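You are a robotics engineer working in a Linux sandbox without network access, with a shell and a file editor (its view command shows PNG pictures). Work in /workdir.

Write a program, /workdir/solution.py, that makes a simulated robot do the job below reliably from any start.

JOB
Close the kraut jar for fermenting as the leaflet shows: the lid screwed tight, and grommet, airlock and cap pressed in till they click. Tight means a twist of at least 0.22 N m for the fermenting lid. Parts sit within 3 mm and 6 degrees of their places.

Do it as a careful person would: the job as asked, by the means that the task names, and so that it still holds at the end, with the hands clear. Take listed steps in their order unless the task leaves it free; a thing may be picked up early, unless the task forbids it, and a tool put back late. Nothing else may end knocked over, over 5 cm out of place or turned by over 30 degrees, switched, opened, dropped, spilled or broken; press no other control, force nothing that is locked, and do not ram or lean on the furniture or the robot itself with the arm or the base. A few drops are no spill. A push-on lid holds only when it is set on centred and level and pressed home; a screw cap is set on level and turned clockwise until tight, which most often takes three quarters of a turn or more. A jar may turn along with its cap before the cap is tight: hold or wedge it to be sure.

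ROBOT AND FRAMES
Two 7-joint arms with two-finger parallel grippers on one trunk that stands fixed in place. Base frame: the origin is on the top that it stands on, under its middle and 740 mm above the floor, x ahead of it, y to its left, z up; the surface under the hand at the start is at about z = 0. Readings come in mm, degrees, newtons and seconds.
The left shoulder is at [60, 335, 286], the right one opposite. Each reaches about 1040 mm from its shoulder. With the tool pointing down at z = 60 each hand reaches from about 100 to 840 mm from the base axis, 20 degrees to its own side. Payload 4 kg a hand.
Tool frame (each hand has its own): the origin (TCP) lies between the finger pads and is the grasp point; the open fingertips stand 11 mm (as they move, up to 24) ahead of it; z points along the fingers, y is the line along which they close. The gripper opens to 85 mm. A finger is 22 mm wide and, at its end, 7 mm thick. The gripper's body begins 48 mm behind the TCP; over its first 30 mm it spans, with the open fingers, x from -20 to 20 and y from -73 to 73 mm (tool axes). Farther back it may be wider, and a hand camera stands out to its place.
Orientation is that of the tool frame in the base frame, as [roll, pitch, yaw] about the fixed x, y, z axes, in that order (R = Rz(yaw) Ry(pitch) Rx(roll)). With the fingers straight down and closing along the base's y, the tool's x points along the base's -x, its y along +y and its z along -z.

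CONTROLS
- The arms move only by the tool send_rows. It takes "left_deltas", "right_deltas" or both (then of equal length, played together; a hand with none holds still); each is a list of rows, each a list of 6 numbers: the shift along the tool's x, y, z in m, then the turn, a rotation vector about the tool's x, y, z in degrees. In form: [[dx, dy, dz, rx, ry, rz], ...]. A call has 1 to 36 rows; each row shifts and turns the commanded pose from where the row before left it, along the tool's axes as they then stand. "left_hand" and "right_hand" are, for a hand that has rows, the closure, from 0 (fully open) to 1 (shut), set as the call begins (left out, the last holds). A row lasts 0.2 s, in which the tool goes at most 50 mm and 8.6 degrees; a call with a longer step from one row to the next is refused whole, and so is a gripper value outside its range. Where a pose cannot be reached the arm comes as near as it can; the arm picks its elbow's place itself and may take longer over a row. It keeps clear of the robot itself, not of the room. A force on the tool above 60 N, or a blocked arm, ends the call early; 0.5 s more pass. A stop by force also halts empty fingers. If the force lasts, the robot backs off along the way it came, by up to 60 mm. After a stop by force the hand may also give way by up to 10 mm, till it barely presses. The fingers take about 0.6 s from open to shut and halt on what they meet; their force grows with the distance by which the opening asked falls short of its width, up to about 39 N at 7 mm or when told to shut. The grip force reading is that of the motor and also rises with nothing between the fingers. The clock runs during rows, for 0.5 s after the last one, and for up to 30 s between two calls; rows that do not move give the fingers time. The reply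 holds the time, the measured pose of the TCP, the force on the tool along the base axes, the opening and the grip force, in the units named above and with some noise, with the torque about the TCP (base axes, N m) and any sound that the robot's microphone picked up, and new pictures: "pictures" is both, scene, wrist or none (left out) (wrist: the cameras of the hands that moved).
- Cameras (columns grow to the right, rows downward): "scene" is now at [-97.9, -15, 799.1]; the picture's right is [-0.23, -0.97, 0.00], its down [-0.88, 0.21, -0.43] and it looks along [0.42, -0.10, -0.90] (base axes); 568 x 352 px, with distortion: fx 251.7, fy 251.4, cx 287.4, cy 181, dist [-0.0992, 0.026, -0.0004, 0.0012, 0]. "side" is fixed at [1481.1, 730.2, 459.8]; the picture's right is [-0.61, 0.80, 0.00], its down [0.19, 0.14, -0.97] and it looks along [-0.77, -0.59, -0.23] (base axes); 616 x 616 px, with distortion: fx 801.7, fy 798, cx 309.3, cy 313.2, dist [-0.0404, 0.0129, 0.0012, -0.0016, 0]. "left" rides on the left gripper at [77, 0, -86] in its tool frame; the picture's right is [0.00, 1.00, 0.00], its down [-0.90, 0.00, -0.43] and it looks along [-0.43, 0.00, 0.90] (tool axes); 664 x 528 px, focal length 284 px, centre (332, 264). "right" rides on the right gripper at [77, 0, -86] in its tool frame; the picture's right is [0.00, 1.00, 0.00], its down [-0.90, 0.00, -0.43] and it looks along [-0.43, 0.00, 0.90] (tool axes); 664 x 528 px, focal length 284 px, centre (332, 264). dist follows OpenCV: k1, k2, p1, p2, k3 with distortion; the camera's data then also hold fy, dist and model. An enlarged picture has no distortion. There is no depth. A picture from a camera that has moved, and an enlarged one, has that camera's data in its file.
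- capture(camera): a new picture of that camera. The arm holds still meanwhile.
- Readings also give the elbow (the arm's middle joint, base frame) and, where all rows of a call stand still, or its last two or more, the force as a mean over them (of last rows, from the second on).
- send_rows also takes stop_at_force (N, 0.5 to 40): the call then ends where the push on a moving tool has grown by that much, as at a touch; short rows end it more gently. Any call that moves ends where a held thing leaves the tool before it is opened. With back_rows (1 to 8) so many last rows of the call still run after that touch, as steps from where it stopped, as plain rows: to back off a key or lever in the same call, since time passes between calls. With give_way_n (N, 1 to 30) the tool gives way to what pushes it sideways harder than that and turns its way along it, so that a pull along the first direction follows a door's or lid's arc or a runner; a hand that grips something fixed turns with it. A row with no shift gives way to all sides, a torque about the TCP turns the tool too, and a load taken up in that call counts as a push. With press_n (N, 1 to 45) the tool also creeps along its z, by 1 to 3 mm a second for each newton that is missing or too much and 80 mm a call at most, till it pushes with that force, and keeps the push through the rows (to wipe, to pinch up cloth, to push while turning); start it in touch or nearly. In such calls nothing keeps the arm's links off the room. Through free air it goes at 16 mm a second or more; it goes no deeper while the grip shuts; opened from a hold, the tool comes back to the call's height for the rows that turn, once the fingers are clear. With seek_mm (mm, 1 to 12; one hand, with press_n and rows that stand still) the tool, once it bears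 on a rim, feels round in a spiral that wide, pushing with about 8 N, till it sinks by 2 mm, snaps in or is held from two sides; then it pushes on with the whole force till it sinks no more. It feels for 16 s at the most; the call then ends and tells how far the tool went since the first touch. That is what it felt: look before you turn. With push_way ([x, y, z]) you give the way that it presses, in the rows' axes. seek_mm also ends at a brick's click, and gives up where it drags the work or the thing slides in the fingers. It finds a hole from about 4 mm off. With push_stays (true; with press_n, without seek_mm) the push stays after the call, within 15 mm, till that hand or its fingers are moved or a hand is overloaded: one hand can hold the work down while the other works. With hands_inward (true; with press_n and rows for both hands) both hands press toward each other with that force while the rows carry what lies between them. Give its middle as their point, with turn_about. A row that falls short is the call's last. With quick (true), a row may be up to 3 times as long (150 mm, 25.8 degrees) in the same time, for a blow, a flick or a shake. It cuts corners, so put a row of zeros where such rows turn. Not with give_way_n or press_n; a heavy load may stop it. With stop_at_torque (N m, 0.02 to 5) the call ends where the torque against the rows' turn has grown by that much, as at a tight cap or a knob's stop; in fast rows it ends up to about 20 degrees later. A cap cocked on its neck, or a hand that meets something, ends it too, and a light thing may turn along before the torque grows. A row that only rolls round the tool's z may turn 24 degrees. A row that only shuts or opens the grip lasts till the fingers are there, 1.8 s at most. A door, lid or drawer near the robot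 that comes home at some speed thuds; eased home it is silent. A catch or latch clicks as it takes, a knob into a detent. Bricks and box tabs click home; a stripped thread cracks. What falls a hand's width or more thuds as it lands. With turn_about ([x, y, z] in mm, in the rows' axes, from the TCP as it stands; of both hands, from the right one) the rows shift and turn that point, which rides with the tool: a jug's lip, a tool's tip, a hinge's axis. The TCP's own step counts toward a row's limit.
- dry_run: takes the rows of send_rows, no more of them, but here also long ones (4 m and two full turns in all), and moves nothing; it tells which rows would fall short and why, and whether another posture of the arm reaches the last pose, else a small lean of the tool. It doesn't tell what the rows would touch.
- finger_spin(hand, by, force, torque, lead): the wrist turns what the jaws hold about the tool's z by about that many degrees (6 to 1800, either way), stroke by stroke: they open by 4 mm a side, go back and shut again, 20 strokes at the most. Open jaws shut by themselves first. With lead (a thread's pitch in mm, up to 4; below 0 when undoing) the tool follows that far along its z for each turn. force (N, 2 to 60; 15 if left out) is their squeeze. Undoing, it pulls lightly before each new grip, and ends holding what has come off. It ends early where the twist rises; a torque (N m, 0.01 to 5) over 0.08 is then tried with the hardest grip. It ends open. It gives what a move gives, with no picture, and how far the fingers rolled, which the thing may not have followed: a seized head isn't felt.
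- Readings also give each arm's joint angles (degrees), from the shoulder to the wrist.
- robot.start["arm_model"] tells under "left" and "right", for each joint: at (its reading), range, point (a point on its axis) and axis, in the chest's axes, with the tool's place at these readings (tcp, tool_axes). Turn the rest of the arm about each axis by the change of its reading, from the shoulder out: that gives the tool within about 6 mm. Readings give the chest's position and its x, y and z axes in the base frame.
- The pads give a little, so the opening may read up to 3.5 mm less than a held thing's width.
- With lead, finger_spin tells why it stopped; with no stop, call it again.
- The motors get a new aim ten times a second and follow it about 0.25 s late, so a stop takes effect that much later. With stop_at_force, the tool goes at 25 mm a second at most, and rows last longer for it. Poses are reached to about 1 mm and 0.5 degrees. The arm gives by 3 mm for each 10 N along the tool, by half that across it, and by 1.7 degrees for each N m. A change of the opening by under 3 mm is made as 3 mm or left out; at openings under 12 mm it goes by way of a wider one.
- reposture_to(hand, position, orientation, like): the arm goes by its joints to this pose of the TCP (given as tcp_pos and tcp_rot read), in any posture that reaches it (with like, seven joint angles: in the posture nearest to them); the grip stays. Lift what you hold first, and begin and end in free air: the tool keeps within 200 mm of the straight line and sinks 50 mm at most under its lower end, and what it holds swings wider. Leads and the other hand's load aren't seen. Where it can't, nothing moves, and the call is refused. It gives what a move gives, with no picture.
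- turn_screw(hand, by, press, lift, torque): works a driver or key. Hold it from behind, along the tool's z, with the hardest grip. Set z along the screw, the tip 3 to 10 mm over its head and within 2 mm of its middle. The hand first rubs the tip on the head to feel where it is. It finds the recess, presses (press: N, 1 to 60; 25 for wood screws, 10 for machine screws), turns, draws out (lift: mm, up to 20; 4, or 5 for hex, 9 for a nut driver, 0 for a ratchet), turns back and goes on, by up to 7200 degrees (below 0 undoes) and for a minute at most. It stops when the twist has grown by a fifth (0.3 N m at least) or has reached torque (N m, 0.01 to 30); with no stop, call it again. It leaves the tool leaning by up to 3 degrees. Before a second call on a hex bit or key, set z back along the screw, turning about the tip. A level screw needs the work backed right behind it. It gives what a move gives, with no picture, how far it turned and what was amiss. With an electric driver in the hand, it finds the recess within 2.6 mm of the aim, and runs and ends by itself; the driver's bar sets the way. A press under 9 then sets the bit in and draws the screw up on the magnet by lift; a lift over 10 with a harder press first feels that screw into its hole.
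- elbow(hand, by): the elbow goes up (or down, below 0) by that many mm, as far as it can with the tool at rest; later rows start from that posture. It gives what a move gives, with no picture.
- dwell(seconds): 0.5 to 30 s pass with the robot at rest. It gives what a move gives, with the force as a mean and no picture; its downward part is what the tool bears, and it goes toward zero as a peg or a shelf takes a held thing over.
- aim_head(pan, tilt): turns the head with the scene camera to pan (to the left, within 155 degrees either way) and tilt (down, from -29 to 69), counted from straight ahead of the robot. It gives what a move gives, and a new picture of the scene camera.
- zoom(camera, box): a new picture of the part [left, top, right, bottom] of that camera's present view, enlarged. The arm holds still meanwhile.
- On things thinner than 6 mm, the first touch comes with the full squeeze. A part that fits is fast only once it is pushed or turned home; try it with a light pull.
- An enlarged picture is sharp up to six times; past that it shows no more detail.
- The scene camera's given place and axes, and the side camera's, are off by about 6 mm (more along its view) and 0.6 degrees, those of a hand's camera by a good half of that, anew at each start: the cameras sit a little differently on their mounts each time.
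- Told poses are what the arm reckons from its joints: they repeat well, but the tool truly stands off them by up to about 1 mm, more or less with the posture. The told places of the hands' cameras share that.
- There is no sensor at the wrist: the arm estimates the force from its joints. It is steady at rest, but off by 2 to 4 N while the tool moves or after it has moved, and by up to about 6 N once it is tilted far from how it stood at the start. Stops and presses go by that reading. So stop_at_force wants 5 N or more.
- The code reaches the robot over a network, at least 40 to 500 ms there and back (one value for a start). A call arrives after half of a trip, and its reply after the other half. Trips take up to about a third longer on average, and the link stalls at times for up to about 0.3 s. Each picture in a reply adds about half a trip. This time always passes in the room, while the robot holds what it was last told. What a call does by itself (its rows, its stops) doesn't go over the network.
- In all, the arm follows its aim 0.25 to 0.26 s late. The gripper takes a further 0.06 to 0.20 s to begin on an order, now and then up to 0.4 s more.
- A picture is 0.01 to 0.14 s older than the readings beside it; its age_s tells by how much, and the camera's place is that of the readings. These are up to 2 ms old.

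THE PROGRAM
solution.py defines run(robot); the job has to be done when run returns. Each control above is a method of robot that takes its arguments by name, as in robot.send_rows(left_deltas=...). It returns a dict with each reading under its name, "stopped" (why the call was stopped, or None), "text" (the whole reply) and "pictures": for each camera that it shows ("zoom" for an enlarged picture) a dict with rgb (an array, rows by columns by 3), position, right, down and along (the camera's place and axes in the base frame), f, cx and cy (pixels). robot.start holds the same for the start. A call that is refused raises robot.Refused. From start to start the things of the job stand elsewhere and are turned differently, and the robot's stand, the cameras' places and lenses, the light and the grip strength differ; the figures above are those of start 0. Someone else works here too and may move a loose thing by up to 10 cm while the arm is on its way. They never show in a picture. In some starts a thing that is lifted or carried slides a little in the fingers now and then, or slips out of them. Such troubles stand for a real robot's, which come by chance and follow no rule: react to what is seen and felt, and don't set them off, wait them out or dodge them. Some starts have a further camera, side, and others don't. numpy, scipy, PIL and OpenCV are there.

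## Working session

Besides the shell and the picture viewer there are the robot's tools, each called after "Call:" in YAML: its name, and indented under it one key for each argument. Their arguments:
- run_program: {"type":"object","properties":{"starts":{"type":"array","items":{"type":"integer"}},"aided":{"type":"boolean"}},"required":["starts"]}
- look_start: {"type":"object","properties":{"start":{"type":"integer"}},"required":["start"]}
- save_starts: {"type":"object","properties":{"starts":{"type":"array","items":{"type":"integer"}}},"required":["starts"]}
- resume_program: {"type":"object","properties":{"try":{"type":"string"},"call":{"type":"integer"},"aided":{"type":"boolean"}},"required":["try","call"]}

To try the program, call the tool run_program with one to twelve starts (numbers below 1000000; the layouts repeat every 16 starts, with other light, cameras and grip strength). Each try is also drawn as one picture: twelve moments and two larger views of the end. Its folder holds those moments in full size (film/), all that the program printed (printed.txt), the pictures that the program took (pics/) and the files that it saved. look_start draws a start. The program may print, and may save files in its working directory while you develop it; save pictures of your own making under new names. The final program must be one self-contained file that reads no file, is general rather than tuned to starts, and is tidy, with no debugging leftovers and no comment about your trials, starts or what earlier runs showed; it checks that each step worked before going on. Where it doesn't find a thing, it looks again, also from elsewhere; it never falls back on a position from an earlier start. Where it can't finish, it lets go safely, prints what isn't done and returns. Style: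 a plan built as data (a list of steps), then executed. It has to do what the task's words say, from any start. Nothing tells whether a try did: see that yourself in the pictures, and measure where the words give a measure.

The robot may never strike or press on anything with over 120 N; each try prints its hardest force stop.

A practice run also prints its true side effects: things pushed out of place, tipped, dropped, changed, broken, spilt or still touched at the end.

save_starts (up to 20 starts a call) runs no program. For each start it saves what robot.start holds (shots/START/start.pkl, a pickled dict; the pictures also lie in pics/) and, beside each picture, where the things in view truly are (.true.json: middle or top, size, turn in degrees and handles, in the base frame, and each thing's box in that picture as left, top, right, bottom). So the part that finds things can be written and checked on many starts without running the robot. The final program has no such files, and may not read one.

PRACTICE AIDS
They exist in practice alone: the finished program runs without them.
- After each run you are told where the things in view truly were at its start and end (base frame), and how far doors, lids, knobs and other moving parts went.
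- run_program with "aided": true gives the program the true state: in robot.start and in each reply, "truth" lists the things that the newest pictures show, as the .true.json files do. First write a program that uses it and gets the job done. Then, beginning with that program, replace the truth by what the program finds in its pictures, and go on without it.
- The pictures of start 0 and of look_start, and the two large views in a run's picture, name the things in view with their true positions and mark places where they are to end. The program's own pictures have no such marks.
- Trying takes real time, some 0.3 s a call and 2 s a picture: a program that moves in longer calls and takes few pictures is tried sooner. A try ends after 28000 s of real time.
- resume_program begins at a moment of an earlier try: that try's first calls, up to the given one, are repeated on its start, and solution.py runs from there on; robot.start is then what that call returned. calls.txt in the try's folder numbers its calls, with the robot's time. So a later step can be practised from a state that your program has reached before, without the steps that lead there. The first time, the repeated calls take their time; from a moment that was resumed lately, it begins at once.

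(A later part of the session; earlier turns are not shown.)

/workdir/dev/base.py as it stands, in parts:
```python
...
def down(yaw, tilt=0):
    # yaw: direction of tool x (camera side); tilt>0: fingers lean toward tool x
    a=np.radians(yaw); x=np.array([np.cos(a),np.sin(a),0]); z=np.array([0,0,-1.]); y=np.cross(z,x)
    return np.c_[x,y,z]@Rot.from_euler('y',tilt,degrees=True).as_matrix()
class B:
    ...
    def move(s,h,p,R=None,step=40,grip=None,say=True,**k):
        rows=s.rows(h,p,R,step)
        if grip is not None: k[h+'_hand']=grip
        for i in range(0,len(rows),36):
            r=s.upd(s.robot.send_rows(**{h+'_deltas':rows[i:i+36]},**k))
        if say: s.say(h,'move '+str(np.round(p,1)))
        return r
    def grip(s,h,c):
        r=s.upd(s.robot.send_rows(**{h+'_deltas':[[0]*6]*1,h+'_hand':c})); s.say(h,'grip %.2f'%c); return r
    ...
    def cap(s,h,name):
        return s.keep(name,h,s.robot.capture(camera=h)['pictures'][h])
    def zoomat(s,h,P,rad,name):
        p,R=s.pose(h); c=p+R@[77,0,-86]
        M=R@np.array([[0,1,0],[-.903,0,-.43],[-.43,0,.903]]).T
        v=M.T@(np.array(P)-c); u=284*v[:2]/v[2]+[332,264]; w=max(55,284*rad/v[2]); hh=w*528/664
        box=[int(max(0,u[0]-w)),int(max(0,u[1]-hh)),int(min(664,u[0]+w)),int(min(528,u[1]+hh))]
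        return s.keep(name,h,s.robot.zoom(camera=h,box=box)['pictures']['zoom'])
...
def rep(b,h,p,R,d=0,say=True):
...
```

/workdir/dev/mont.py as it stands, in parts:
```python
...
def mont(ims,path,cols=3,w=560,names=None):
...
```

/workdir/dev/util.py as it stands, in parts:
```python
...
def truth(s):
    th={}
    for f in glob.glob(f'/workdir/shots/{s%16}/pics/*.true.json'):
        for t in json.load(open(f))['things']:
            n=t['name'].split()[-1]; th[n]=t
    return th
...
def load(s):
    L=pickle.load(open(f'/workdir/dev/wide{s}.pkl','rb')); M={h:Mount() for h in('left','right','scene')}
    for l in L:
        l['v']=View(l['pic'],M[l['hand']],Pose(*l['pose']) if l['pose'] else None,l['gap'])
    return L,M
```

```bash
cd /workdir/dev; cat base.py draw.py mont.py util.py t4.py e3.py
```

```text
import numpy as np, pickle
from scipy.spatial.transform import Rotation as Rot
from PIL import Image
np.set_printoptions(precision=2, suppress=True, linewidth=170)
def down(yaw, tilt=0):
    # yaw: direction of tool x (camera side); tilt>0: fingers lean toward tool x
    a=np.radians(yaw); x=np.array([np.cos(a),np.sin(a),0]); z=np.array([0,0,-1.]); y=np.cross(z,x)
    return np.c_[x,y,z]@Rot.from_euler('y',tilt,degrees=True).as_matrix()
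class B:
    def __init__(s,robot):
        s.robot=robot; s.r=dict(robot.start); s.log=[]
    def upd(s,r):
        s.r.update(r); return r
    def pose(s,h):
        return np.array(s.r[h+'_tcp_pos'],float), Rot.from_euler('xyz',s.r[h+'_tcp_rot'],degrees=True).as_matrix()
    def rows(s,h,p,R=None,step=40,astep=8):
        p0,R0=s.pose(h); R=R0 if R is None else R
        rv=Rot.from_matrix(R0.T@R).as_rotvec(); d=np.array(p)-p0
        n=int(max(1,np.ceil(np.linalg.norm(d)/step),np.ceil(np.degrees(np.linalg.norm(rv))/astep)))
        return [list((R0@Rot.from_rotvec(rv*i/n).as_matrix()).T@d/n/1000)+list(np.degrees(rv)/n) for i in range(n)]
    def move(s,h,p,R=None,step=40,grip=None,say=True,**k):
        rows=s.rows(h,p,R,step)
        if grip is not None: k[h+'_hand']=grip
        for i in range(0,len(rows),36):
            r=s.upd(s.robot.send_rows(**{h+'_deltas':rows[i:i+36]},**k))
        if say: s.say(h,'move '+str(np.round(p,1)))
        return r
    def grip(s,h,c):
        r=s.upd(s.robot.send_rows(**{h+'_deltas':[[0]*6]*1,h+'_hand':c})); s.say(h,'grip %.2f'%c); return r
    def say(s,h,t=''):
        r=s.r; print(t,'t',r['t'],r[h+'_tcp_pos'],r[h+'_tcp_rot'],'F',r[h+'_wrist_force'],'T',r[h+'_ft_torque'],'gap',r[h+'_finger_gap'],r[h+'_grip_force'],'q',r[h+'_joint angles'],'el',r[h+'_elbow'],r['stopped'] or '')
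    def keep(s,name,h,p):
        s.log.append(dict(name=name,pic=p,hand=h,pose=s.pose(h) if h in('left','right') else None,q=s.r.get(h+'_joint angles'),gap=s.r.get(h+'_finger_gap')))
        pickle.dump(s.log,open('log.pkl','wb')); return p
    def cap(s,h,name):
        return s.keep(name,h,s.robot.capture(camera=h)['pictures'][h])
    def zoomat(s,h,P,rad,name):
        p,R=s.pose(h); c=p+R@[77,0,-86]
        M=R@np.array([[0,1,0],[-.903,0,-.43],[-.43,0,.903]]).T
        v=M.T@(np.array(P)-c); u=284*v[:2]/v[2]+[332,264]; w=max(55,284*rad/v[2]); hh=w*528/664
        box=[int(max(0,u[0]-w)),int(max(0,u[1]-hh)),int(min(664,u[0]+w)),int(min(528,u[1]+hh))]
        return s.keep(name,h,s.robot.zoom(camera=h,box=box)['pictures']['zoom'])
def rz(a): c,s=np.cos(a),np.sin(a); return np.array([[c,-s,0],[s,c,0],[0,0,1.]])
def ry(a): c,s=np.cos(a),np.sin(a); return np.array([[c,0,s],[0,1.,0],[-s,0,c]])
class Kin:
    def __init__(s,m,chest):
        s.at=np.array(m['at']); s.pt=np.array(m['point'])+chest; s.ax=np.array(m['axis']); s.ax/=np.linalg.norm(s.ax,axis=1)[:,None]
        s.tcp=np.array(m['tcp'])+chest; s.R=np.array(m['tool_axes']).T; s.rng=np.array(m['range'])
        pts,R,ax=s.fk(np.zeros(7),True)
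        s.sg=np.sign([ax[i][1 if i%2 else 2] for i in range(7)]); s.R0=R; s.S=pts[1]*1; s.S[:2]=pts[0][:2]
        s.L=np.diff(pts[[1,3,5,7],2])
    def fk(s,q,axes=False):
        R=np.eye(3); t=np.zeros(3); pts=[]; ax=[]
        for i in range(7):
            pts.append(R@s.pt[i]+t); ax.append(R@s.ax[i])
            Q=Rot.from_rotvec(s.ax[i]*np.radians(q[i]-s.at[i])).as_matrix()
            t=t+R@(s.pt[i]-Q@s.pt[i]); R=R@Q
        pts.append(R@s.tcp+t)
        return (np.array(pts),R@s.R,ax) if axes else (np.array(pts),R@s.R)
    def ik(s,p,R,d=0):
        w=np.array(p)-R[:,2]*s.L[2]-s.S; a=np.arctan2(w[1],w[0])+np.radians(d)
        A=w[0]*np.cos(a)+w[1]*np.sin(a); C=(w@w+s.L[0]**2-s.L[1]**2)/(2*s.L[0])/np.hypot(A,w[2])
        if abs(C)>1: return None
        q2=np.arctan2(A,w[2])-np.arccos(C); M=rz(a)@ry(q2); v=M.T@w-[0,0,s.L[0]]
        q3=np.arctan2(v[1],v[0]); q4=np.arctan2(np.hypot(v[0],v[1]),v[2]); N=(M@rz(q3)@ry(q4)).T@R@s.R0.T
        e=Rot.from_matrix(N).as_euler('ZYZ')
        return np.degrees([a,q2,q3,q4,*e])*s.sg
def rep(b,h,p,R,d=0,say=True):
    k=Kin(b.robot.start['arm_model'][h],np.array([0,0,285.8])); q=k.ik(p,R,d)
    t0=b.r['t']
    try:
        r=b.upd(b.robot.reposture_to(hand=h,position=[float(x) for x in p],orientation=[float(x) for x in Rot.from_matrix(R).as_euler('xyz',degrees=True)],like=[float(x) for x in q]))
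        if say: b.say(h,f'rep {np.round(p)} like {q.round()} dt {r["t"]-t0:.1f}')
        return r
    except b.robot.Refused as e: print('refused',p,q,e)
def overlay(view, items, screens=(), s=1):
    im=cv2.resize((255*(view.rgb/255.)**.8).astype(np.uint8),None,fx=s,fy=s,interpolation=cv2.INTER_CUBIC)
    for shape,pose in items:
        pts,px,n=visible_edges(view,shape,pose,screens)
        for p in px: cv2.circle(im,tuple(np.round(((p+.5)*s-.5)*8).astype(int)),8,(0,255,255),-1,cv2.LINE_AA,3)
    return im
import cv2,numpy as np
def mont(ims,path,cols=3,w=560,names=None):
    h=int(w*528/664); out=[]
    for k,i in enumerate(ims):
        s=min(w/i.shape[1],h/i.shape[0]); j=cv2.resize(np.ascontiguousarray(i),None,fx=s,fy=s,interpolation=cv2.INTER_AREA); c=np.zeros((h,w,3),np.uint8); c[:j.shape[0],:j.shape[1]]=j[:h,:w]
        if names: cv2.putText(c,str(names[k]),(4,16),0,.5,(0,255,255),1)
        out.append(c)
    while len(out)%cols: out.append(np.zeros_like(out[0]))
    cv2.imwrite(path,np.vstack([np.hstack(out[r:r+cols]) for r in range(0,len(out),cols)])[...,::-1])
import pickle,sys,json,glob,time
np.set_printoptions(precision=2,suppress=True,linewidth=170)
KEY={'plate':'plate','weight':'weight','seal':'seal','lid':'lid','grommet':'grommet','cup':'cup','bell':'bell','cap':'cap','block':'block','jar':'jar','leaflet':'leaflet'}
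def truth(s):
    th={}
    for f in glob.glob(f'/workdir/shots/{s%16}/pics/*.true.json'):
        for t in json.load(open(f))['things']:
            n=t['name'].split()[-1]; th[n]=t
    return th
def true_pose(n,t):
    c=np.array(t['centre'],float)
    if t['tilt']>45:
        ax=heading(t['yaw']-90); return Pose(vec(c[0],c[1],19.4)-35*ax,turn_onto(UP,ax))
    return Pose([c[0],c[1],0],turn([0,0,t['yaw']]))
def load(s):
    L=pickle.load(open(f'/workdir/dev/wide{s}.pkl','rb')); M={h:Mount() for h in('left','right','scene')}
    for l in L:
        l['v']=View(l['pic'],M[l['hand']],Pose(*l['pose']) if l['pose'] else None,l['gap'])
    return L,M
for f in 'p0_head p1_geom p2_shapes p2b_parts p3_view draw mont util'.split(): exec(open(f'/workdir/dev/{f}.py').read())
from scipy.optimize import least_squares
for s in (0,1,20):
  L,M=load(s); T=truth(s)
  for h in('left','right'):
    O=[]
    for k,l in enumerate(L):
        if l['hand']!=h or l['name'] in('ready',): continue
        for n in('plate','weight','seal','lid','grommet','cap','block','bell'):
            if not(l['name']=='wide' or l['name'].endswith(n)): continue
            v=l['v']; sh=SHAPES[n]; p=true_pose(n,T[n])
            if not v.shows(p.carry(ring(sh.radius,sh.height)[0])).all(): continue
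            p=slide_to_edges(v,sh,p,LEVEL,10); p=fit_pose([v],sh,p,[3,3,5,0,0,0],(2,1.5,1,.6,.4))
            if edge_support(v,sh,p)>.55: O.append((n,v,v.project(p.carry(sh.middle)),l['name']=='wide',k,p.p[2]))
    names=sorted({o[0] for o in O})
    def res(x,mode):
        M[h].error=x[:6]; out=[]
        for n,v,u,wide,k,_ in O:
            i=names.index(n); P=vec(*T[n]['centre'][:2],SHAPES[n].height/2)+x[12+3*i:15+3*i]*[1,1,mode>1]
            c=v.camera.local(P); q=c[:2]/c[2]
            if mode>0: q=q*(1+x[6]*.01+x[7]*.01*(q@q))
            out.append((q-(u+.5-v.centre)/v.f)*c[2])
        return np.r_[np.ravel(out),x[:3]/40,x[3:6]/4,x[6:12]/50,x[12:]/20]
    for mode in(0,1,2):
        r=least_squares(res,np.zeros(12+3*len(names)),args=(mode,),loss='soft_l1',f_scale=.3); e=r.fun[:2*len(O)].reshape(-1,2)
        print(s,h,mode,len(O),'med %.2f rms %.2f'%(np.median(np.hypot(*e.T)),np.sqrt((e**2).sum(1).mean())),r.x[:8],'f',L[0]['pic']['f'])
    print('   ',{n:r.x[12+3*i:15+3*i].round(1).tolist() for i,n in enumerate(names)})
    if s==0 and h=='left':
        for o,ee in zip(O,e): print('      ',o[4],o[0],o[3],ee,round(o[5],1))
def run(robot):
    b=B(robot)
    T={t['name']:t for t in robot.start['truth']}
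    J=np.array(T['square kraut jar']['centre']); J[2]=0
    deep=abs(T['fermenting lid']['centre'][0]-547)<2 or abs(T['fermenting lid']['centre'][0]-543)<2
    ready={'left':[300,290,400],'right':[300,-290,400]}
    for h in ('right','left'): rep(b,h,ready[h],down(0),say=False); b.cap(h,'ready')
    b.keep('scene','scene',robot.aim_head(pan=0,tilt=58)['pictures']['scene'])
    for box in ([150,60,290,150],[280,60,420,150],[130,140,295,245],[275,140,440,245]):
        b.keep('tile','scene',robot.zoom(camera='scene',box=box)['pictures']['zoom'])
    for h in ('right','left'):
        a=np.degrees(np.arctan2(J[1]-(330 if h=='left' else -330),J[0]-60))
        for d,z in ((-135,380),(-45,380),(45,380),(135,380),(135,220),(15,220),(-105,220)):
            rep(b,h,J+[0,0,z],down(a+d),say=False); p=b.cap(h,'wide')
            if z==220: b.zoomat(h,J+[0,0,100],80,'zoom square kraut jar')
            if deep and (z==220 or h=='left'):
              for n,t in T.items():
                v=np.array([p['right'],p['down'],p['along']])@(t['centre']-p['position']); u=v[:2]/v[2]*p['f']+[p['cx'],p['cy']]
                if 'jar' not in n and 50<u[0]<614 and 40<u[1]<(300 if abs(u[0]-332)>70 else 410): b.zoomat(h,t['centre'],max(t['size'])*.85,'zoom '+n)
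        rep(b,h,J+[0,0,330],down(a),say=False)
        rep(b,h,ready[h],down(0),say=False)
    print(b.r['text'][-150:])
```

View /workdir/start0/pics/000_side.png

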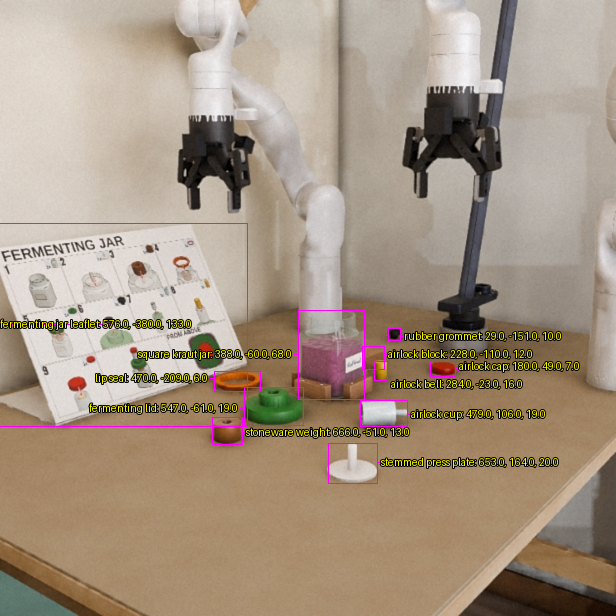

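```bash
cd /workdir/dev; cat > hdr.py <<'E'
for f in 'p0_head p1_geom p2_shapes p2b_parts p3_view draw mont util'.split(): exec(open(f'/workdir/dev/{f}.py').read())
E
cat > /tmp/a.py <<'E'
exec(open('/workdir/dev/hdr.py').read())
L,M=load(18)
print([(i,l['name'],l['hand']) for i,l in enumerate(L)])
idx=[0,1,2,7,8,9,10,11,12]
mont([L[i]['v'].rgb for i in idx],'/tmp/m.png',3,600,idx)
for s in range(16):
    T=truth(s)
    print(s,' '.join(f"{n}({t['centre'][0]:.0f},{t['centre'][1]:.0f})" for n,t in sorted(T.items())), 'lyaw',T.get('leaflet',{}).get('yaw'))
print(T['leaflet'])
E
python3 /tmp/a.py
```

```text
[(0, 'ready', 'right'), (1, 'ready', 'left'), (2, 'scene', 'scene'), (3, 'tile', 'scene'), (4, 'tile', 'scene'), (5, 'tile', 'scene'), (6, 'tile', 'scene'), (7, 'wide', 'right'), (8, 'wide', 'right'), (9, 'wide', 'right'), (10, 'wide', 'right'), (11, 'wide', 'right'), (12, 'zoom square kraut jar', 'right'), (13, 'wide', 'right'), (14, 'zoom square kraut jar', 'right'), (15, 'wide', 'right'), (16, 'zoom square kraut jar', 'right'), (17, 'wide', 'left'), (18, 'wide', 'left'), (19, 'wide', 'left'), (20, 'wide', 'left'), (21, 'wide', 'left'), (22, 'zoom square kraut jar', 'left'), (23, 'wide', 'left'), (24, 'zoom square kraut jar', 'left'), (25, 'wide', 'left'), (26, 'zoom square kraut jar', 'left')]
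0 bell(284,-23) block(228,-110) cap(180,49) cup(479,106) grommet(29,-151) jar(388,-60) leaflet(576,-380) lid(547,-61) plate(653,164) seal(470,-209) weight(666,-51) lyaw 177.0
1 bell(422,-159) block(228,-110) cap(110,119) cup(256,-43) grommet(190,-6) jar(388,-60) leaflet(646,-382) lid(543,99) plate(340,56) seal(500,-100) weight(661,-137) lyaw -179.0
2 bell(363,-13) block(553,-185) cap(516,-11) cup(662,-370) grommet(614,-91) jar(404,-107) leaflet(447,310) lid(167,173) plate(156,-2) seal(392,104) weight(255,-212) lyaw -44.0
3 bell(239,-255) block(482,-115) cap(687,-162) cup(492,-292) grommet(239,-115) jar(334,-37) leaflet(432,339) lid(192,248) plate(224,75) seal(411,117) weight(133,-157) lyaw -46.0
4 bell(426,138) block(278,-110) cap(151,-4) cup(384,-180) grommet(320,-18) jar(438,-60) leaflet(660,-374) lid(802,-106) plate(537,110) seal(630,-179) weight(622,31) lyaw -179.0
5 bell(412,110) block(263,-88) cap(151,-39) cup(194,-179) grommet(180,-247) jar(438,-10) leaflet(641,-329) lid(450,-139) plate(316,97) seal(599,67) weight(493,101) lyaw 180.0
6 bell(119,7) block(278,-60) cap(199,14) cup(203,-110) grommet(128,123) jar(438,-10) leaflet(731,-267) lid(799,-47) plate(438,-156) seal(428,220) weight(564,8) lyaw 170.0
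7 bell(412,-116) block(278,-60) cap(353,133) cup(163,-17) grommet(360,-213) jar(438,-10) leaflet(627,-342) lid(698,-13) plate(478,188) seal(556,-165) weight(448,100) lyaw -180.0
8 bell(483,-127) block(228,-110) cap(125,-40) cup(400,151) grommet(227,30) jar(388,-60) leaflet(630,-360) lid(738,-147) plate(463,46) seal(656,103) weight(512,-49) lyaw 179.0
9 bell(238,-182) block(278,-60) cap(219,-250) cup(221,39) grommet(519,-78) jar(438,-10) leaflet(636,-306) lid(840,-4) plate(632,79) seal(604,-54) weight(712,-92) lyaw 175.0
10 bell(175,-31) block(278,-60) cap(190,-145) cup(362,154) grommet(272,116) jar(438,-10) lid(607,-126) plate(719,41) seal(383,-188) weight(455,199) lyaw None
11 bell(596,96) block(278,-60) cap(314,-146) cup(180,-26) grommet(383,204) jar(438,-10) leaflet(676,-335) lid(747,169) plate(695,-134) seal(481,-123) weight(689,34) lyaw 179.0
12 bell(246,190) block(278,-60) cap(331,75) cup(574,41) grommet(548,109) jar(438,-10) leaflet(740,-297) lid(705,-109) plate(495,187) seal(454,-146) weight(678,12) lyaw -179.0
13 bell(216,-130) block(278,-60) cap(244,175) cup(304,40) grommet(404,-137) jar(438,-10) leaflet(661,-338) lid(737,-148) plate(666,54) seal(576,-128) weight(503,92) lyaw 179.0
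14 bell(198,-37) block(228,-110) cap(91,-73) cup(458,74) grommet(367,-142) jar(388,-60) leaflet(550,-376) lid(787,-192) plate(620,-36) seal(565,182) weight(304,61) lyaw -180.0
15 bell(344,27) block(228,-110) cap(349,-214) cup(182,11) grommet(279,-287) jar(388,-60) leaflet(704,-371) lid(639,99) plate(274,81) seal(568,-48) weight(460,66) lyaw -178.0
{'name': 'fermenting jar leaflet', 'centre': [704.0, -371.0, 133.0], 'size': [420.0, 193.0, 265.0], 'yaw': -178.0, 'tilt': 0, 'foot_top_z': [0.0, 265.0], 'box': [0, 233, 117, 476]}
```

View /tmp/m.png

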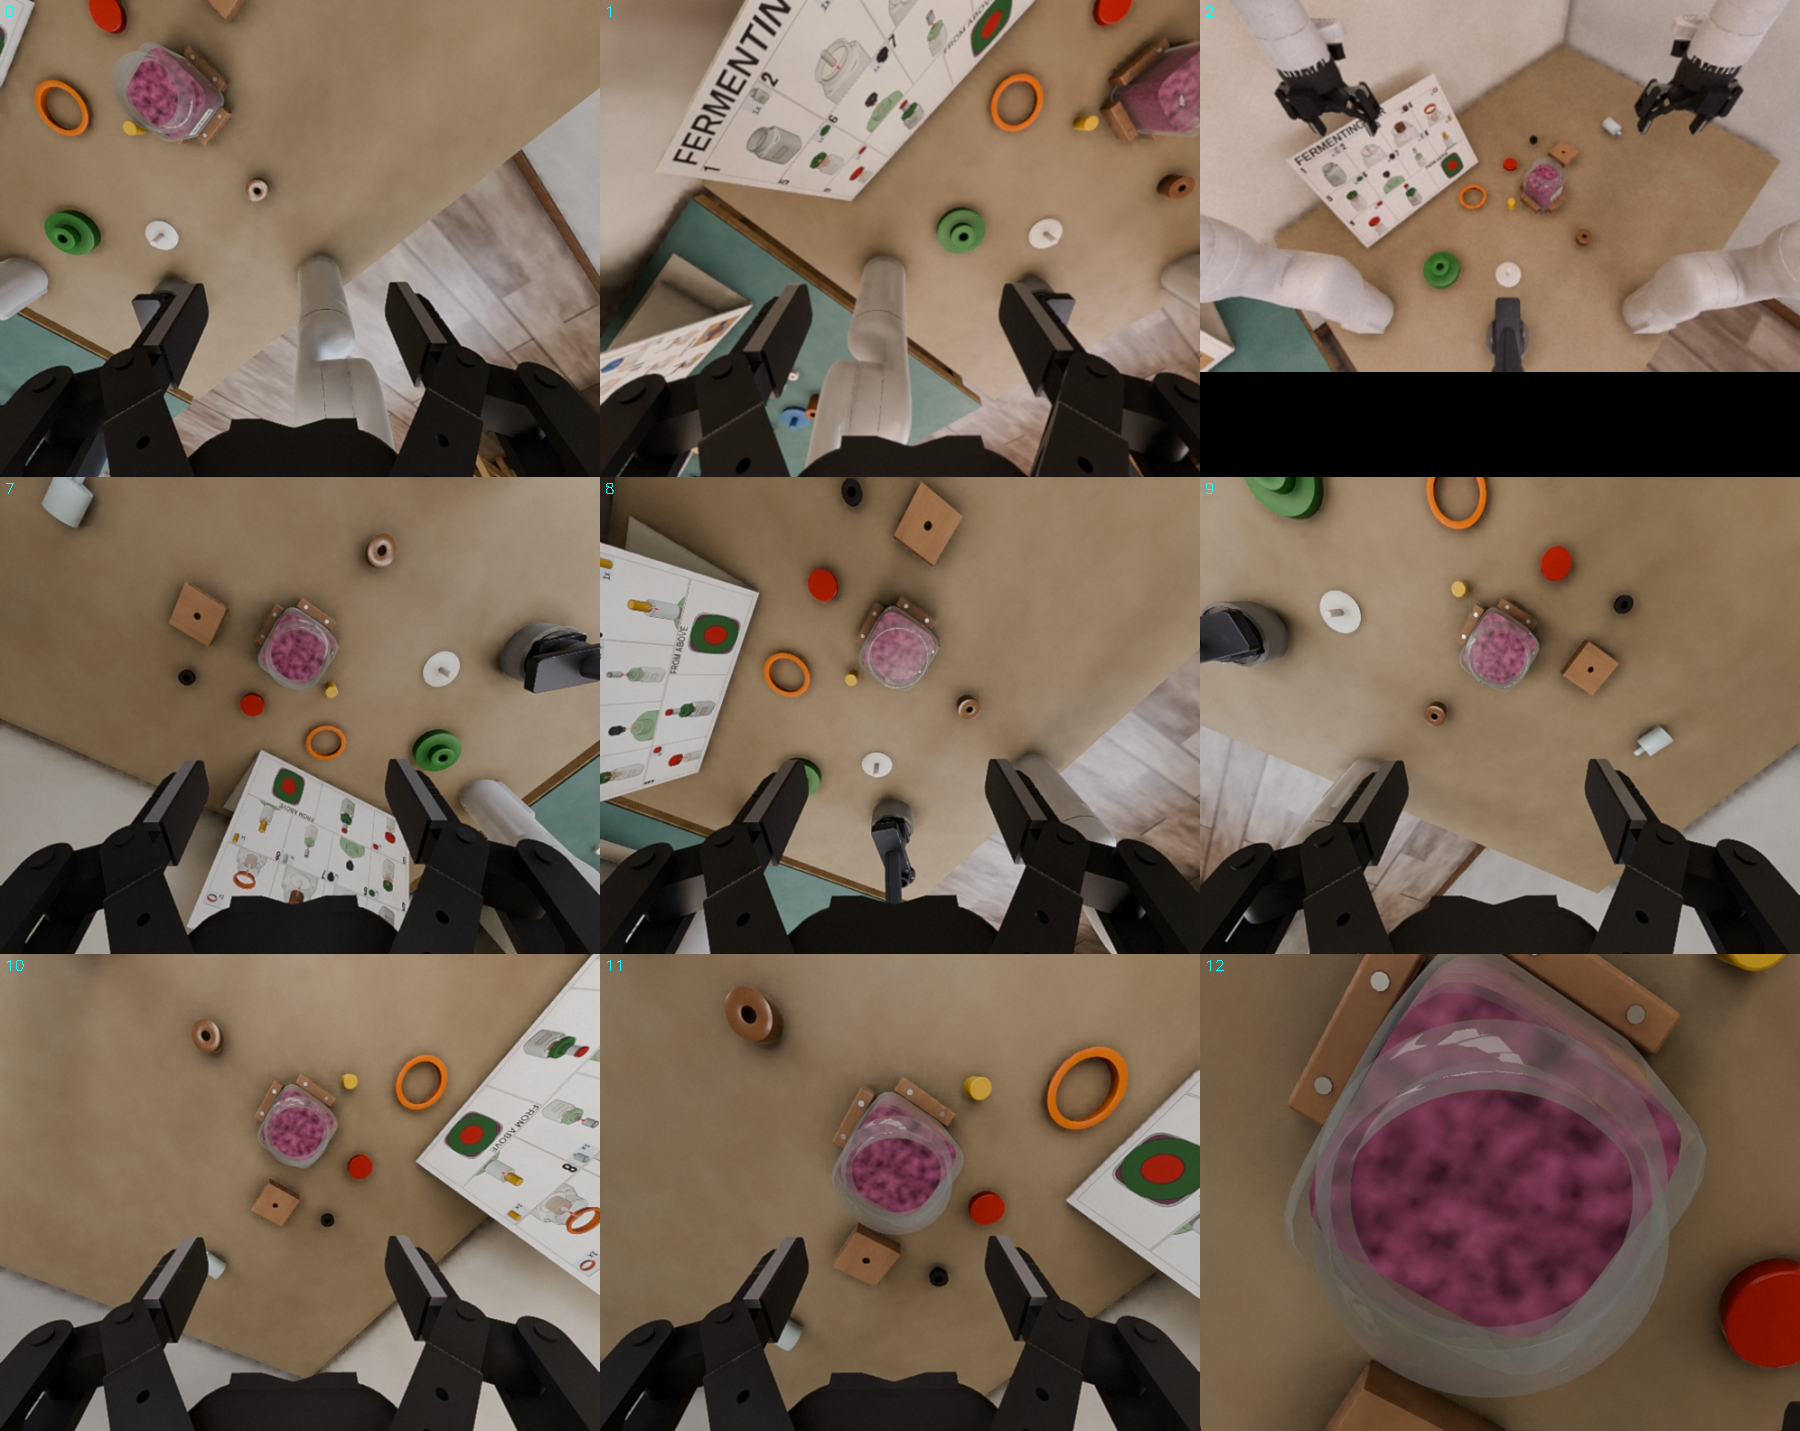

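```bash
cd /workdir/dev; cat > e4.py <<'E'
def tip(g): return np.sqrt(57.5**2-(g/2-5)**2)-32.6
def clo(g): return float(np.clip(1-g/85,0,1))
def brg(h,P): return np.degrees(np.arctan2(P[1]-(330 if h=='left' else -330),P[0]-60))
def extra(r):
    ls=[l for l in r['text'].split('\n') if not any(l.startswith(k) for k in('t:','left_','right_','chest','head'))]
    if ls: print('   >>',ls)
def pick(b,h,P,w,ztip,yaw,op=None,g=1.0):
    R=down(yaw); z=ztip+tip(w)
    rep(b,h,[P[0],P[1],190],R,say=False)
    b.move(h,[P[0],P[1],z+30],R,grip=clo(op or min(85,w+20)),say=False); b.move(h,[P[0],P[1],z],R,step=10)
    b.grip(h,g); b.move(h,[P[0],P[1],230],R)
    return z
def run(robot):
    b=B(robot)
    T={t['name'].split()[-1]:np.array(t['centre']) for t in robot.start['truth']}
    print({t['name']:(t['centre'],t['yaw']) for t in robot.start['truth']})
    J=T['jar']
    ready={'left':[300,290,400],'right':[300,-290,400]}
    for h in ('right','left'): rep(b,h,ready[h],down(0),say=False)
    h='left'; R=down(0)
    z=pick(b,h,T['plate'],12,24,0); b.cap(h,'plate held')
    rep(b,h,[J[0],J[1],230],R); b.cap(h,'plate over')
    b.move(h,[J[0],J[1],z+95],R,step=20)
    extra(b.move(h,[J[0],J[1],z+75],R,step=2,stop_at_force=6)); b.cap(h,'plate in')
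    b.grip(h,clo(26)); b.move(h,[J[0],J[1],230],R); b.zoomat(h,[J[0],J[1],110],60,'plate done')
    z=pick(b,h,T['weight'],42,16,0); b.cap(h,'weight held')
    rep(b,h,[J[0],J[1],230],R); b.cap(h,'weight over')
    b.move(h,[J[0],J[1],z+135],R,step=20)
    extra(b.move(h,[J[0],J[1],z+114],R,step=2,stop_at_force=6)); b.cap(h,'weight in')
    extra(b.grip(h,clo(50))); extra(b.move(h,[J[0],J[1],230],R)); b.zoomat(h,[J[0],J[1],110],60,'weight done')
    rep(b,h,ready[h],R,say=False)
    h='right'
    off=np.array([0,36.75,0])
    z=pick(b,h,T['seal']+off,8.5,4,0,op=30); b.cap(h,'seal held')
    Q=J+off
    rep(b,h,[Q[0],Q[1],230],R); b.cap(h,'seal over')
    b.move(h,[Q[0],Q[1],z+142],R,step=20); b.cap(h,'seal near')
    extra(b.move(h,[Q[0],Q[1],z+122],R,step=2,stop_at_force=6)); b.cap(h,'seal in')
    extra(b.grip(h,clo(24))); extra(b.move(h,[Q[0],Q[1],260],R)); b.zoomat(h,[J[0],J[1],130],60,'seal done')
E
cat base.py e4.py > ../solution.py
```

```text
(no output)
```

Call:
run_program:
  starts: [7]
  aided: true

```text
start 7: the program ran to its end; ended at 72 s after 46 calls; force stops 0; side effects: none; picture: runs/007_start7/film.png
truly, at the start (base frame, mm): stemmed press plate middle [478.0, 188.0, 20.0], turned 165.0 degrees; stoneware weight middle [448.0, 100.0, 13.0], turned 160.0 degrees; lip seal middle [556.0, -165.0, 6.0], turned -84.0 degrees; airlock bell middle [412.0, -116.0, 16.0], turned -3.0 degrees; fermenting lid middle [698.0, -13.0, 19.0], turned 40.0 degrees; rubber grommet middle [360.0, -213.0, 10.0], turned 0.0 degrees; airlock cup middle [163.0, -17.0, 19.0], turned -70.0 degrees; airlock cap middle [353.0, 133.0, 7.0], turned -91.0 degrees; fermenting jar leaflet middle [627.0, -342.0, 133.0], turned -180.0 degrees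; square kraut jar middle [438.0, -10.0, 68.0], turned 180.0 degrees; airlock block middle [278.0, -60.0, 12.0], turned 180.0 degrees
truly, at the end (base frame, mm): stemmed press plate middle [436.0, -10.0, 105.0], turned 166.0 degrees; stoneware weight middle [436.0, -10.0, 102.0], turned 164.0 degrees; lip seal middle [438.0, -9.0, 137.0], turned -82.0 degrees; airlock bell middle [412.0, -116.0, 16.0], turned -3.0 degrees; fermenting lid middle [698.0, -13.0, 19.0], turned 40.0 degrees; rubber grommet middle [360.0, -213.0, 10.0], turned 0.0 degrees; airlock cup middle [163.0, -17.0, 19.0], turned -70.0 degrees; airlock cap middle [353.0, 133.0, 7.0], turned -91.0 degrees; square kraut jar middle [438.0, -11.0, 68.0], turned -180.0 degrees; airlock block middle [278.0, -60.0, 12.0], turned 180.0 degrees; fermenting jar leaflet middle [627.0, -342.0, 133.0], turned -180.0 degrees
urn about the tool's z of: [260.0, -180.0]"]
move [438. -10. 230.] t 53.4 [438.4, -11.2, 228.6] [180.0, -0.1, 0.2] F [-2.1, 0.3, 1.3] T [0.01, -0.36, -0.05] gap 50.0 0.1 q [41.0, 30.7, -1.5, 79.7, 0.9, 69.6, -42.9] el [225.0, 193.0, 648.1] 
   >> ["left joints allow a turn about the tool's z of: [260.0, -180.0]"]
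move [ 556.  -128.2   28.9] t 61.5 [555.5, -128.3, 28.7] [179.8, -0.2, -0.1] F [-0.3, 0.4, -1.6] T [-0.02, 0.05, -0.07] gap 30.4 0.1 q [22.1, 48.6, 0.0, 87.3, 0.5, 44.0, -22.7] el [355.0, -216.0, 564.0] 
grip 1.00 t 62.6 [555.6, -128.0, 28.9] [179.7, 0.1, -0.1] F [-1.9, 1.1, 0.3] T [-0.21, -0.26, -0.13] gap 10.8 44.1 q [22.1, 48.8, -0.1, 86.9, 0.4, 44.5, -22.6] el [355.0, -216.0, 562.9] 
move [ 556.  -128.2  230. ] t 64.5 [555.8, -129.4, 229.8] [-179.7, -0.1, -0.2] F [-0.6, -1.5, -1.8] T [0.4, -0.03, -0.13] gap 10.8 43.4 q [21.5, 33.9, -0.4, 73.9, -0.1, 72.0, -22.0] el [279.9, -248.9, 635.0] 
rep [438.  27. 230.] like [ 43.  32.   0.  77.   0.  71. -43.] dt 2.0 t 66.5 [438.0, 26.8, 230.4] [180.0, -0.1, -0.2] F [-0.6, 0.4, -1.2] T [0.03, -0.15, -0.04] gap 10.8 43.6 q [43.1, 31.9, -0.3, 77.3, 0.2, 70.7, -43.5] el [226.0, -182.1, 643.0] 
move [438.   26.8 170.9] t 67.7 [437.6, 26.3, 170.3] [179.9, 0.0, 0.3] F [-2.4, 0.3, -1.5] T [0.05, -0.34, 0.16] gap 10.8 43.8 q [42.9, 35.3, -0.5, 83.1, 0.3, 61.7, -43.1] el [242.0, -168.0, 629.0] 
move [438.   26.8 150.9] t 69.9 [437.5, 26.9, 163.3] [179.7, -0.4, 0.2] F [-0.3, -0.2, -2.2] T [-0.01, -0.06, 0.07] gap 10.8 43.3 q [43.3, 35.7, -0.2, 83.8, 0.7, 60.4, -43.6] el [242.1, -165.0, 627.8] stopped in row 7 (right hand): the force on the tool changed by as much as was asked; the commanded pose now lies on the row's line, as far along as the tool got
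   >> ["right joints allow a turn about the tool's z of: [180.0, -260.0]", "stopped in row 7 (right hand): the force on the tool changed by as much as was asked; the commanded pose now lies on the row's line, as far along as the tool got"]
grip 0.72 t 71.1 [438.0, 26.6, 163.6] [-179.8, 0.2, 0.2] F [-1.6, 1.2, -0.4] T [-0.15, -0.26, 0.04] gap 24.5 0.1 q [42.7, 35.8, -0.6, 83.6, 0.1, 60.7, -43.0] el [244.1, -167.2, 627.0] 
   >> ["right joints allow a turn about the tool's z of: [180.0, -260.0]"]
move [438.   26.8 260. ] t 72.3 [437.7, 27.0, 260.9] [179.9, -0.1, -0.3] F [-2.3, 0.1, -1.4] T [0.11, -0.38, -0.12] gap 24.5 0.1 q [43.2, 30.7, -0.3, 73.5, 0.3, 75.8, -43.8] el [221.0, -186.8, 647.9] 
   >> ["right joints allow a turn about the tool's z of: [170.0, -260.0]"]
```

```bash
cd /workdir/dev; cat > show.py <<'E'
import pickle,sys
exec(open('/workdir/dev/mont.py').read())
L=pickle.load(open(sys.argv[1],'rb')); a=int(sys.argv[2]) if len(sys.argv)>2 else 0; b=int(sys.argv[3]) if len(sys.argv)>3 else 99
L=L[a:b]; mont([l['pic']['rgb'] for l in L],'/tmp/m.png',4,440,[l['name'] for l in L])
E
ls ../runs/007_start7; python3 show.py ../runs/007_start7/log.pkl; cut -c1-200 ../runs/007_start7/printed.txt | grep -v allow| head -24
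```

```text
calls.txt
film
film.png
log.pkl
pics
printed.txt
solution.py
{'stemmed press plate': ([478.0, 188.0, 20.0], 165.0), 'stoneware weight': ([448.0, 100.0, 13.0], 160.0), 'lip seal': ([556.0, -165.0, 6.0], -84.0), 'airlock bell': ([412.0, -116.0, 16.0], -3.0), 'fer
move [478.  188.   48.9] t 23.2 [477.7, 188.1, 49.8] [-179.9, -0.1, -0.2] F [0.0, 2.0, 0.3] T [-0.34, -0.03, 0.16] gap 31.7 0.1 q [18.4, 38.2, -0.4, 106.7, 0.7, 35.0, -19.1] el [309.0, 253.1, 617.1] 
grip 1.00 t 24.3 [477.6, 188.1, 49.7] [-179.9, -0.1, -0.2] F [-0.1, 2.0, 0.4] T [-0.32, -0.02, 0.14] gap 12.1 44.2 q [18.4, 38.2, -0.4, 106.7, 0.7, 35.0, -19.1] el [309.0, 253.1, 617.1] 
move [478. 188. 230.] t 26.6 [478.9, 188.9, 229.1] [179.9, 0.0, -0.2] F [0.0, 1.3, 1.4] T [-0.15, -0.08, -0.03] gap 12.1 43.9 q [17.8, 22.2, -0.8, 93.6, 0.2, 64.2, -18.4] el [213.0, 285.9, 675.1] 
rep [438. -10. 230.] like [ 42.  30.   0.  80.   0.  70. -42.] dt 2.8 t 29.4 [438.4, -10.0, 230.3] [179.9, 0.0, -0.2] F [-1.1, 2.4, -0.3] T [-0.36, -0.07, 0.02] gap 12.1 43.7 q [40.9, 30.5, -1.4, 79.7
move [438.  -10.  143.9] t 31.1 [437.6, -9.4, 143.8] [180.0, 0.1, 0.3] F [-0.7, 1.3, 0.5] T [-0.3, -0.12, 0.0] gap 12.1 44.0 q [41.0, 35.9, -1.2, 87.6, 0.8, 56.6, -42.7] el [250.0, 172.1, 627.0] 
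move [438.  -10.  123.9] t 33.1 [438.2, -10.0, 134.6] [180.0, 0.0, 0.0] F [-1.5, 1.7, 2.7] T [-0.24, -0.33, 0.1] gap 12.1 44.2 q [41.1, 36.6, -1.2, 88.3, 0.9, 55.1, -42.6] el [251.8, 169.0, 623.9] sto
grip 0.69 t 34.2 [438.1, -10.0, 134.6] [180.0, 0.0, 0.0] F [-1.6, 1.7, 2.2] T [-0.25, -0.34, 0.12] gap 26.5 0.0 q [41.1, 36.6, -1.2, 88.3, 0.9, 55.1, -42.6] el [251.8, 169.0, 623.9] 
move [438. -10. 230.] t 35.5 [437.3, -10.4, 230.3] [180.0, -0.1, 0.0] F [-0.5, 0.5, -0.9] T [-0.1, -0.14, -0.05] gap 26.5 0.1 q [41.1, 30.4, -1.3, 79.8, 0.7, 69.7, -42.5] el [224.0, 194.1, 649.1] 
move [448.  100.   38.6] t 40.3 [451.1, 101.3, 42.5] [178.9, 0.0, 0.1] F [0.0, 8.2, 5.3] T [-1.04, 0.01, 0.12] gap 62.5 0.2 q [28.6, 39.9, -1.3, 105.0, -0.2, 34.6, -29.6] el [299.1, 206.1, 609.2] 
grip 1.00 t 42.0 [450.0, 99.2, 42.0] [179.4, -0.1, 0.2] F [-0.8, 4.6, 5.1] T [-0.57, -0.26, 0.01] gap 41.9 43.0 q [29.5, 40.0, -0.8, 104.9, 0.0, 34.8, -30.4] el [297.9, 200.9, 608.0] 
move [448. 100. 230.] t 44.3 [447.0, 97.9, 227.9] [-179.5, 0.1, -0.3] F [-1.0, 1.4, 0.6] T [-0.2, -0.39, -0.05] gap 41.9 43.3 q [30.8, 23.6, -0.4, 91.6, 0.6, 65.1, -31.1] el [208.0, 248.1, 670.9] 
rep [438. -10. 230.] like [ 42.  30.   0.  80.   0.  70. -42.] dt 2.1 t 46.4 [438.0, -9.4, 230.2] [179.9, 0.0, -0.1] F [0.9, 0.2, -0.9] T [-0.13, -0.04, -0.09] gap 41.9 43.7 q [40.7, 30.4, -1.7, 79.9,
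move [438.  -10.  173.6] t 47.9 [438.0, -9.9, 173.2] [179.9, 0.0, -0.1] F [-1.2, 0.4, 1.8] T [-0.08, -0.38, 0.12] gap 41.9 43.3 q [40.7, 33.8, -1.7, 85.4, 0.9, 60.8, -42.4] el [241.0, 182.1, 635.9] 
move [438.  -10.  152.6] t 50.6 [437.7, -9.9, 152.3] [-179.7, 0.1, 0.2] F [-0.4, 1.2, -0.8] T [-0.13, -0.12, -0.02] gap 41.9 43.3 q [41.0, 35.4, -1.4, 86.7, 1.1, 58.2, -43.0] el [247.1, 174.0, 628.9] 
grip 0.41 t 51.6 [437.9, -9.8, 153.0] [-179.8, 0.1, 0.2] F [-0.3, 0.9, 0.7] T [-0.07, -0.12, -0.07] gap 50.0 0.0 q [41.0, 35.3, -1.4, 86.7, 1.1, 58.2, -43.0] el [247.1, 174.0, 628.9] 
move [438. -10. 230.] t 53.4 [438.4, -11.2, 228.6] [180.0, -0.1, 0.2] F [-2.1, 0.3, 1.3] T [0.01, -0.36, -0.05] gap 50.0 0.1 q [41.0, 30.7, -1.5, 79.7, 0.9, 69.6, -42.9] el [225.0, 193.0, 648.1] 
move [ 556.  -128.2   28.9] t 61.5 [555.5, -128.3, 28.7] [179.8, -0.2, -0.1] F [-0.3, 0.4, -1.6] T [-0.02, 0.05, -0.07] gap 30.4 0.1 q [22.1, 48.6, 0.0, 87.3, 0.5, 44.0, -22.7] el [355.0, -216.0, 564.
grip 1.00 t 62.6 [555.6, -128.0, 28.9] [179.7, 0.1, -0.1] F [-1.9, 1.1, 0.3] T [-0.21, -0.26, -0.13] gap 10.8 44.1 q [22.1, 48.8, -0.1, 86.9, 0.4, 44.5, -22.6] el [355.0, -216.0, 562.9] 
move [ 556.  -128.2  230. ] t 64.5 [555.8, -129.4, 229.8] [-179.7, -0.1, -0.2] F [-0.6, -1.5, -1.8] T [0.4, -0.03, -0.13] gap 10.8 43.4 q [21.5, 33.9, -0.4, 73.9, -0.1, 72.0, -22.0] el [279.9, -248.9,
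rep [438.  27. 230.] like [ 43.  32.   0.  77.   0.  71. -43.] dt 2.0 t 66.5 [438.0, 26.8, 230.4] [180.0, -0.1, -0.2] F [-0.6, 0.4, -1.2] T [0.03, -0.15, -0.04] gap 10.8 43.6 q [43.1, 31.9, -0.3, 77.3
move [438.   26.8 170.9] t 67.7 [437.6, 26.3, 170.3] [179.9, 0.0, 0.3] F [-2.4, 0.3, -1.5] T [0.05, -0.34, 0.16] gap 10.8 43.8 q [42.9, 35.3, -0.5, 83.1, 0.3, 61.7, -43.1] el [242.0, -168.0, 629.0] 
move [438.   26.8 150.9] t 69.9 [437.5, 26.9, 163.3] [179.7, -0.4, 0.2] F [-0.3, -0.2, -2.2] T [-0.01, -0.06, 0.07] gap 10.8 43.3 q [43.3, 35.7, -0.2, 83.8, 0.7, 60.4, -43.6] el [242.1, -165.0, 627.8]
grip 0.72 t 71.1 [438.0, 26.6, 163.6] [-179.8, 0.2, 0.2] F [-1.6, 1.2, -0.4] T [-0.15, -0.26, 0.04] gap 24.5 0.1 q [42.7, 35.8, -0.6, 83.6, 0.1, 60.7, -43.0] el [244.1, -167.2, 627.0] 
```

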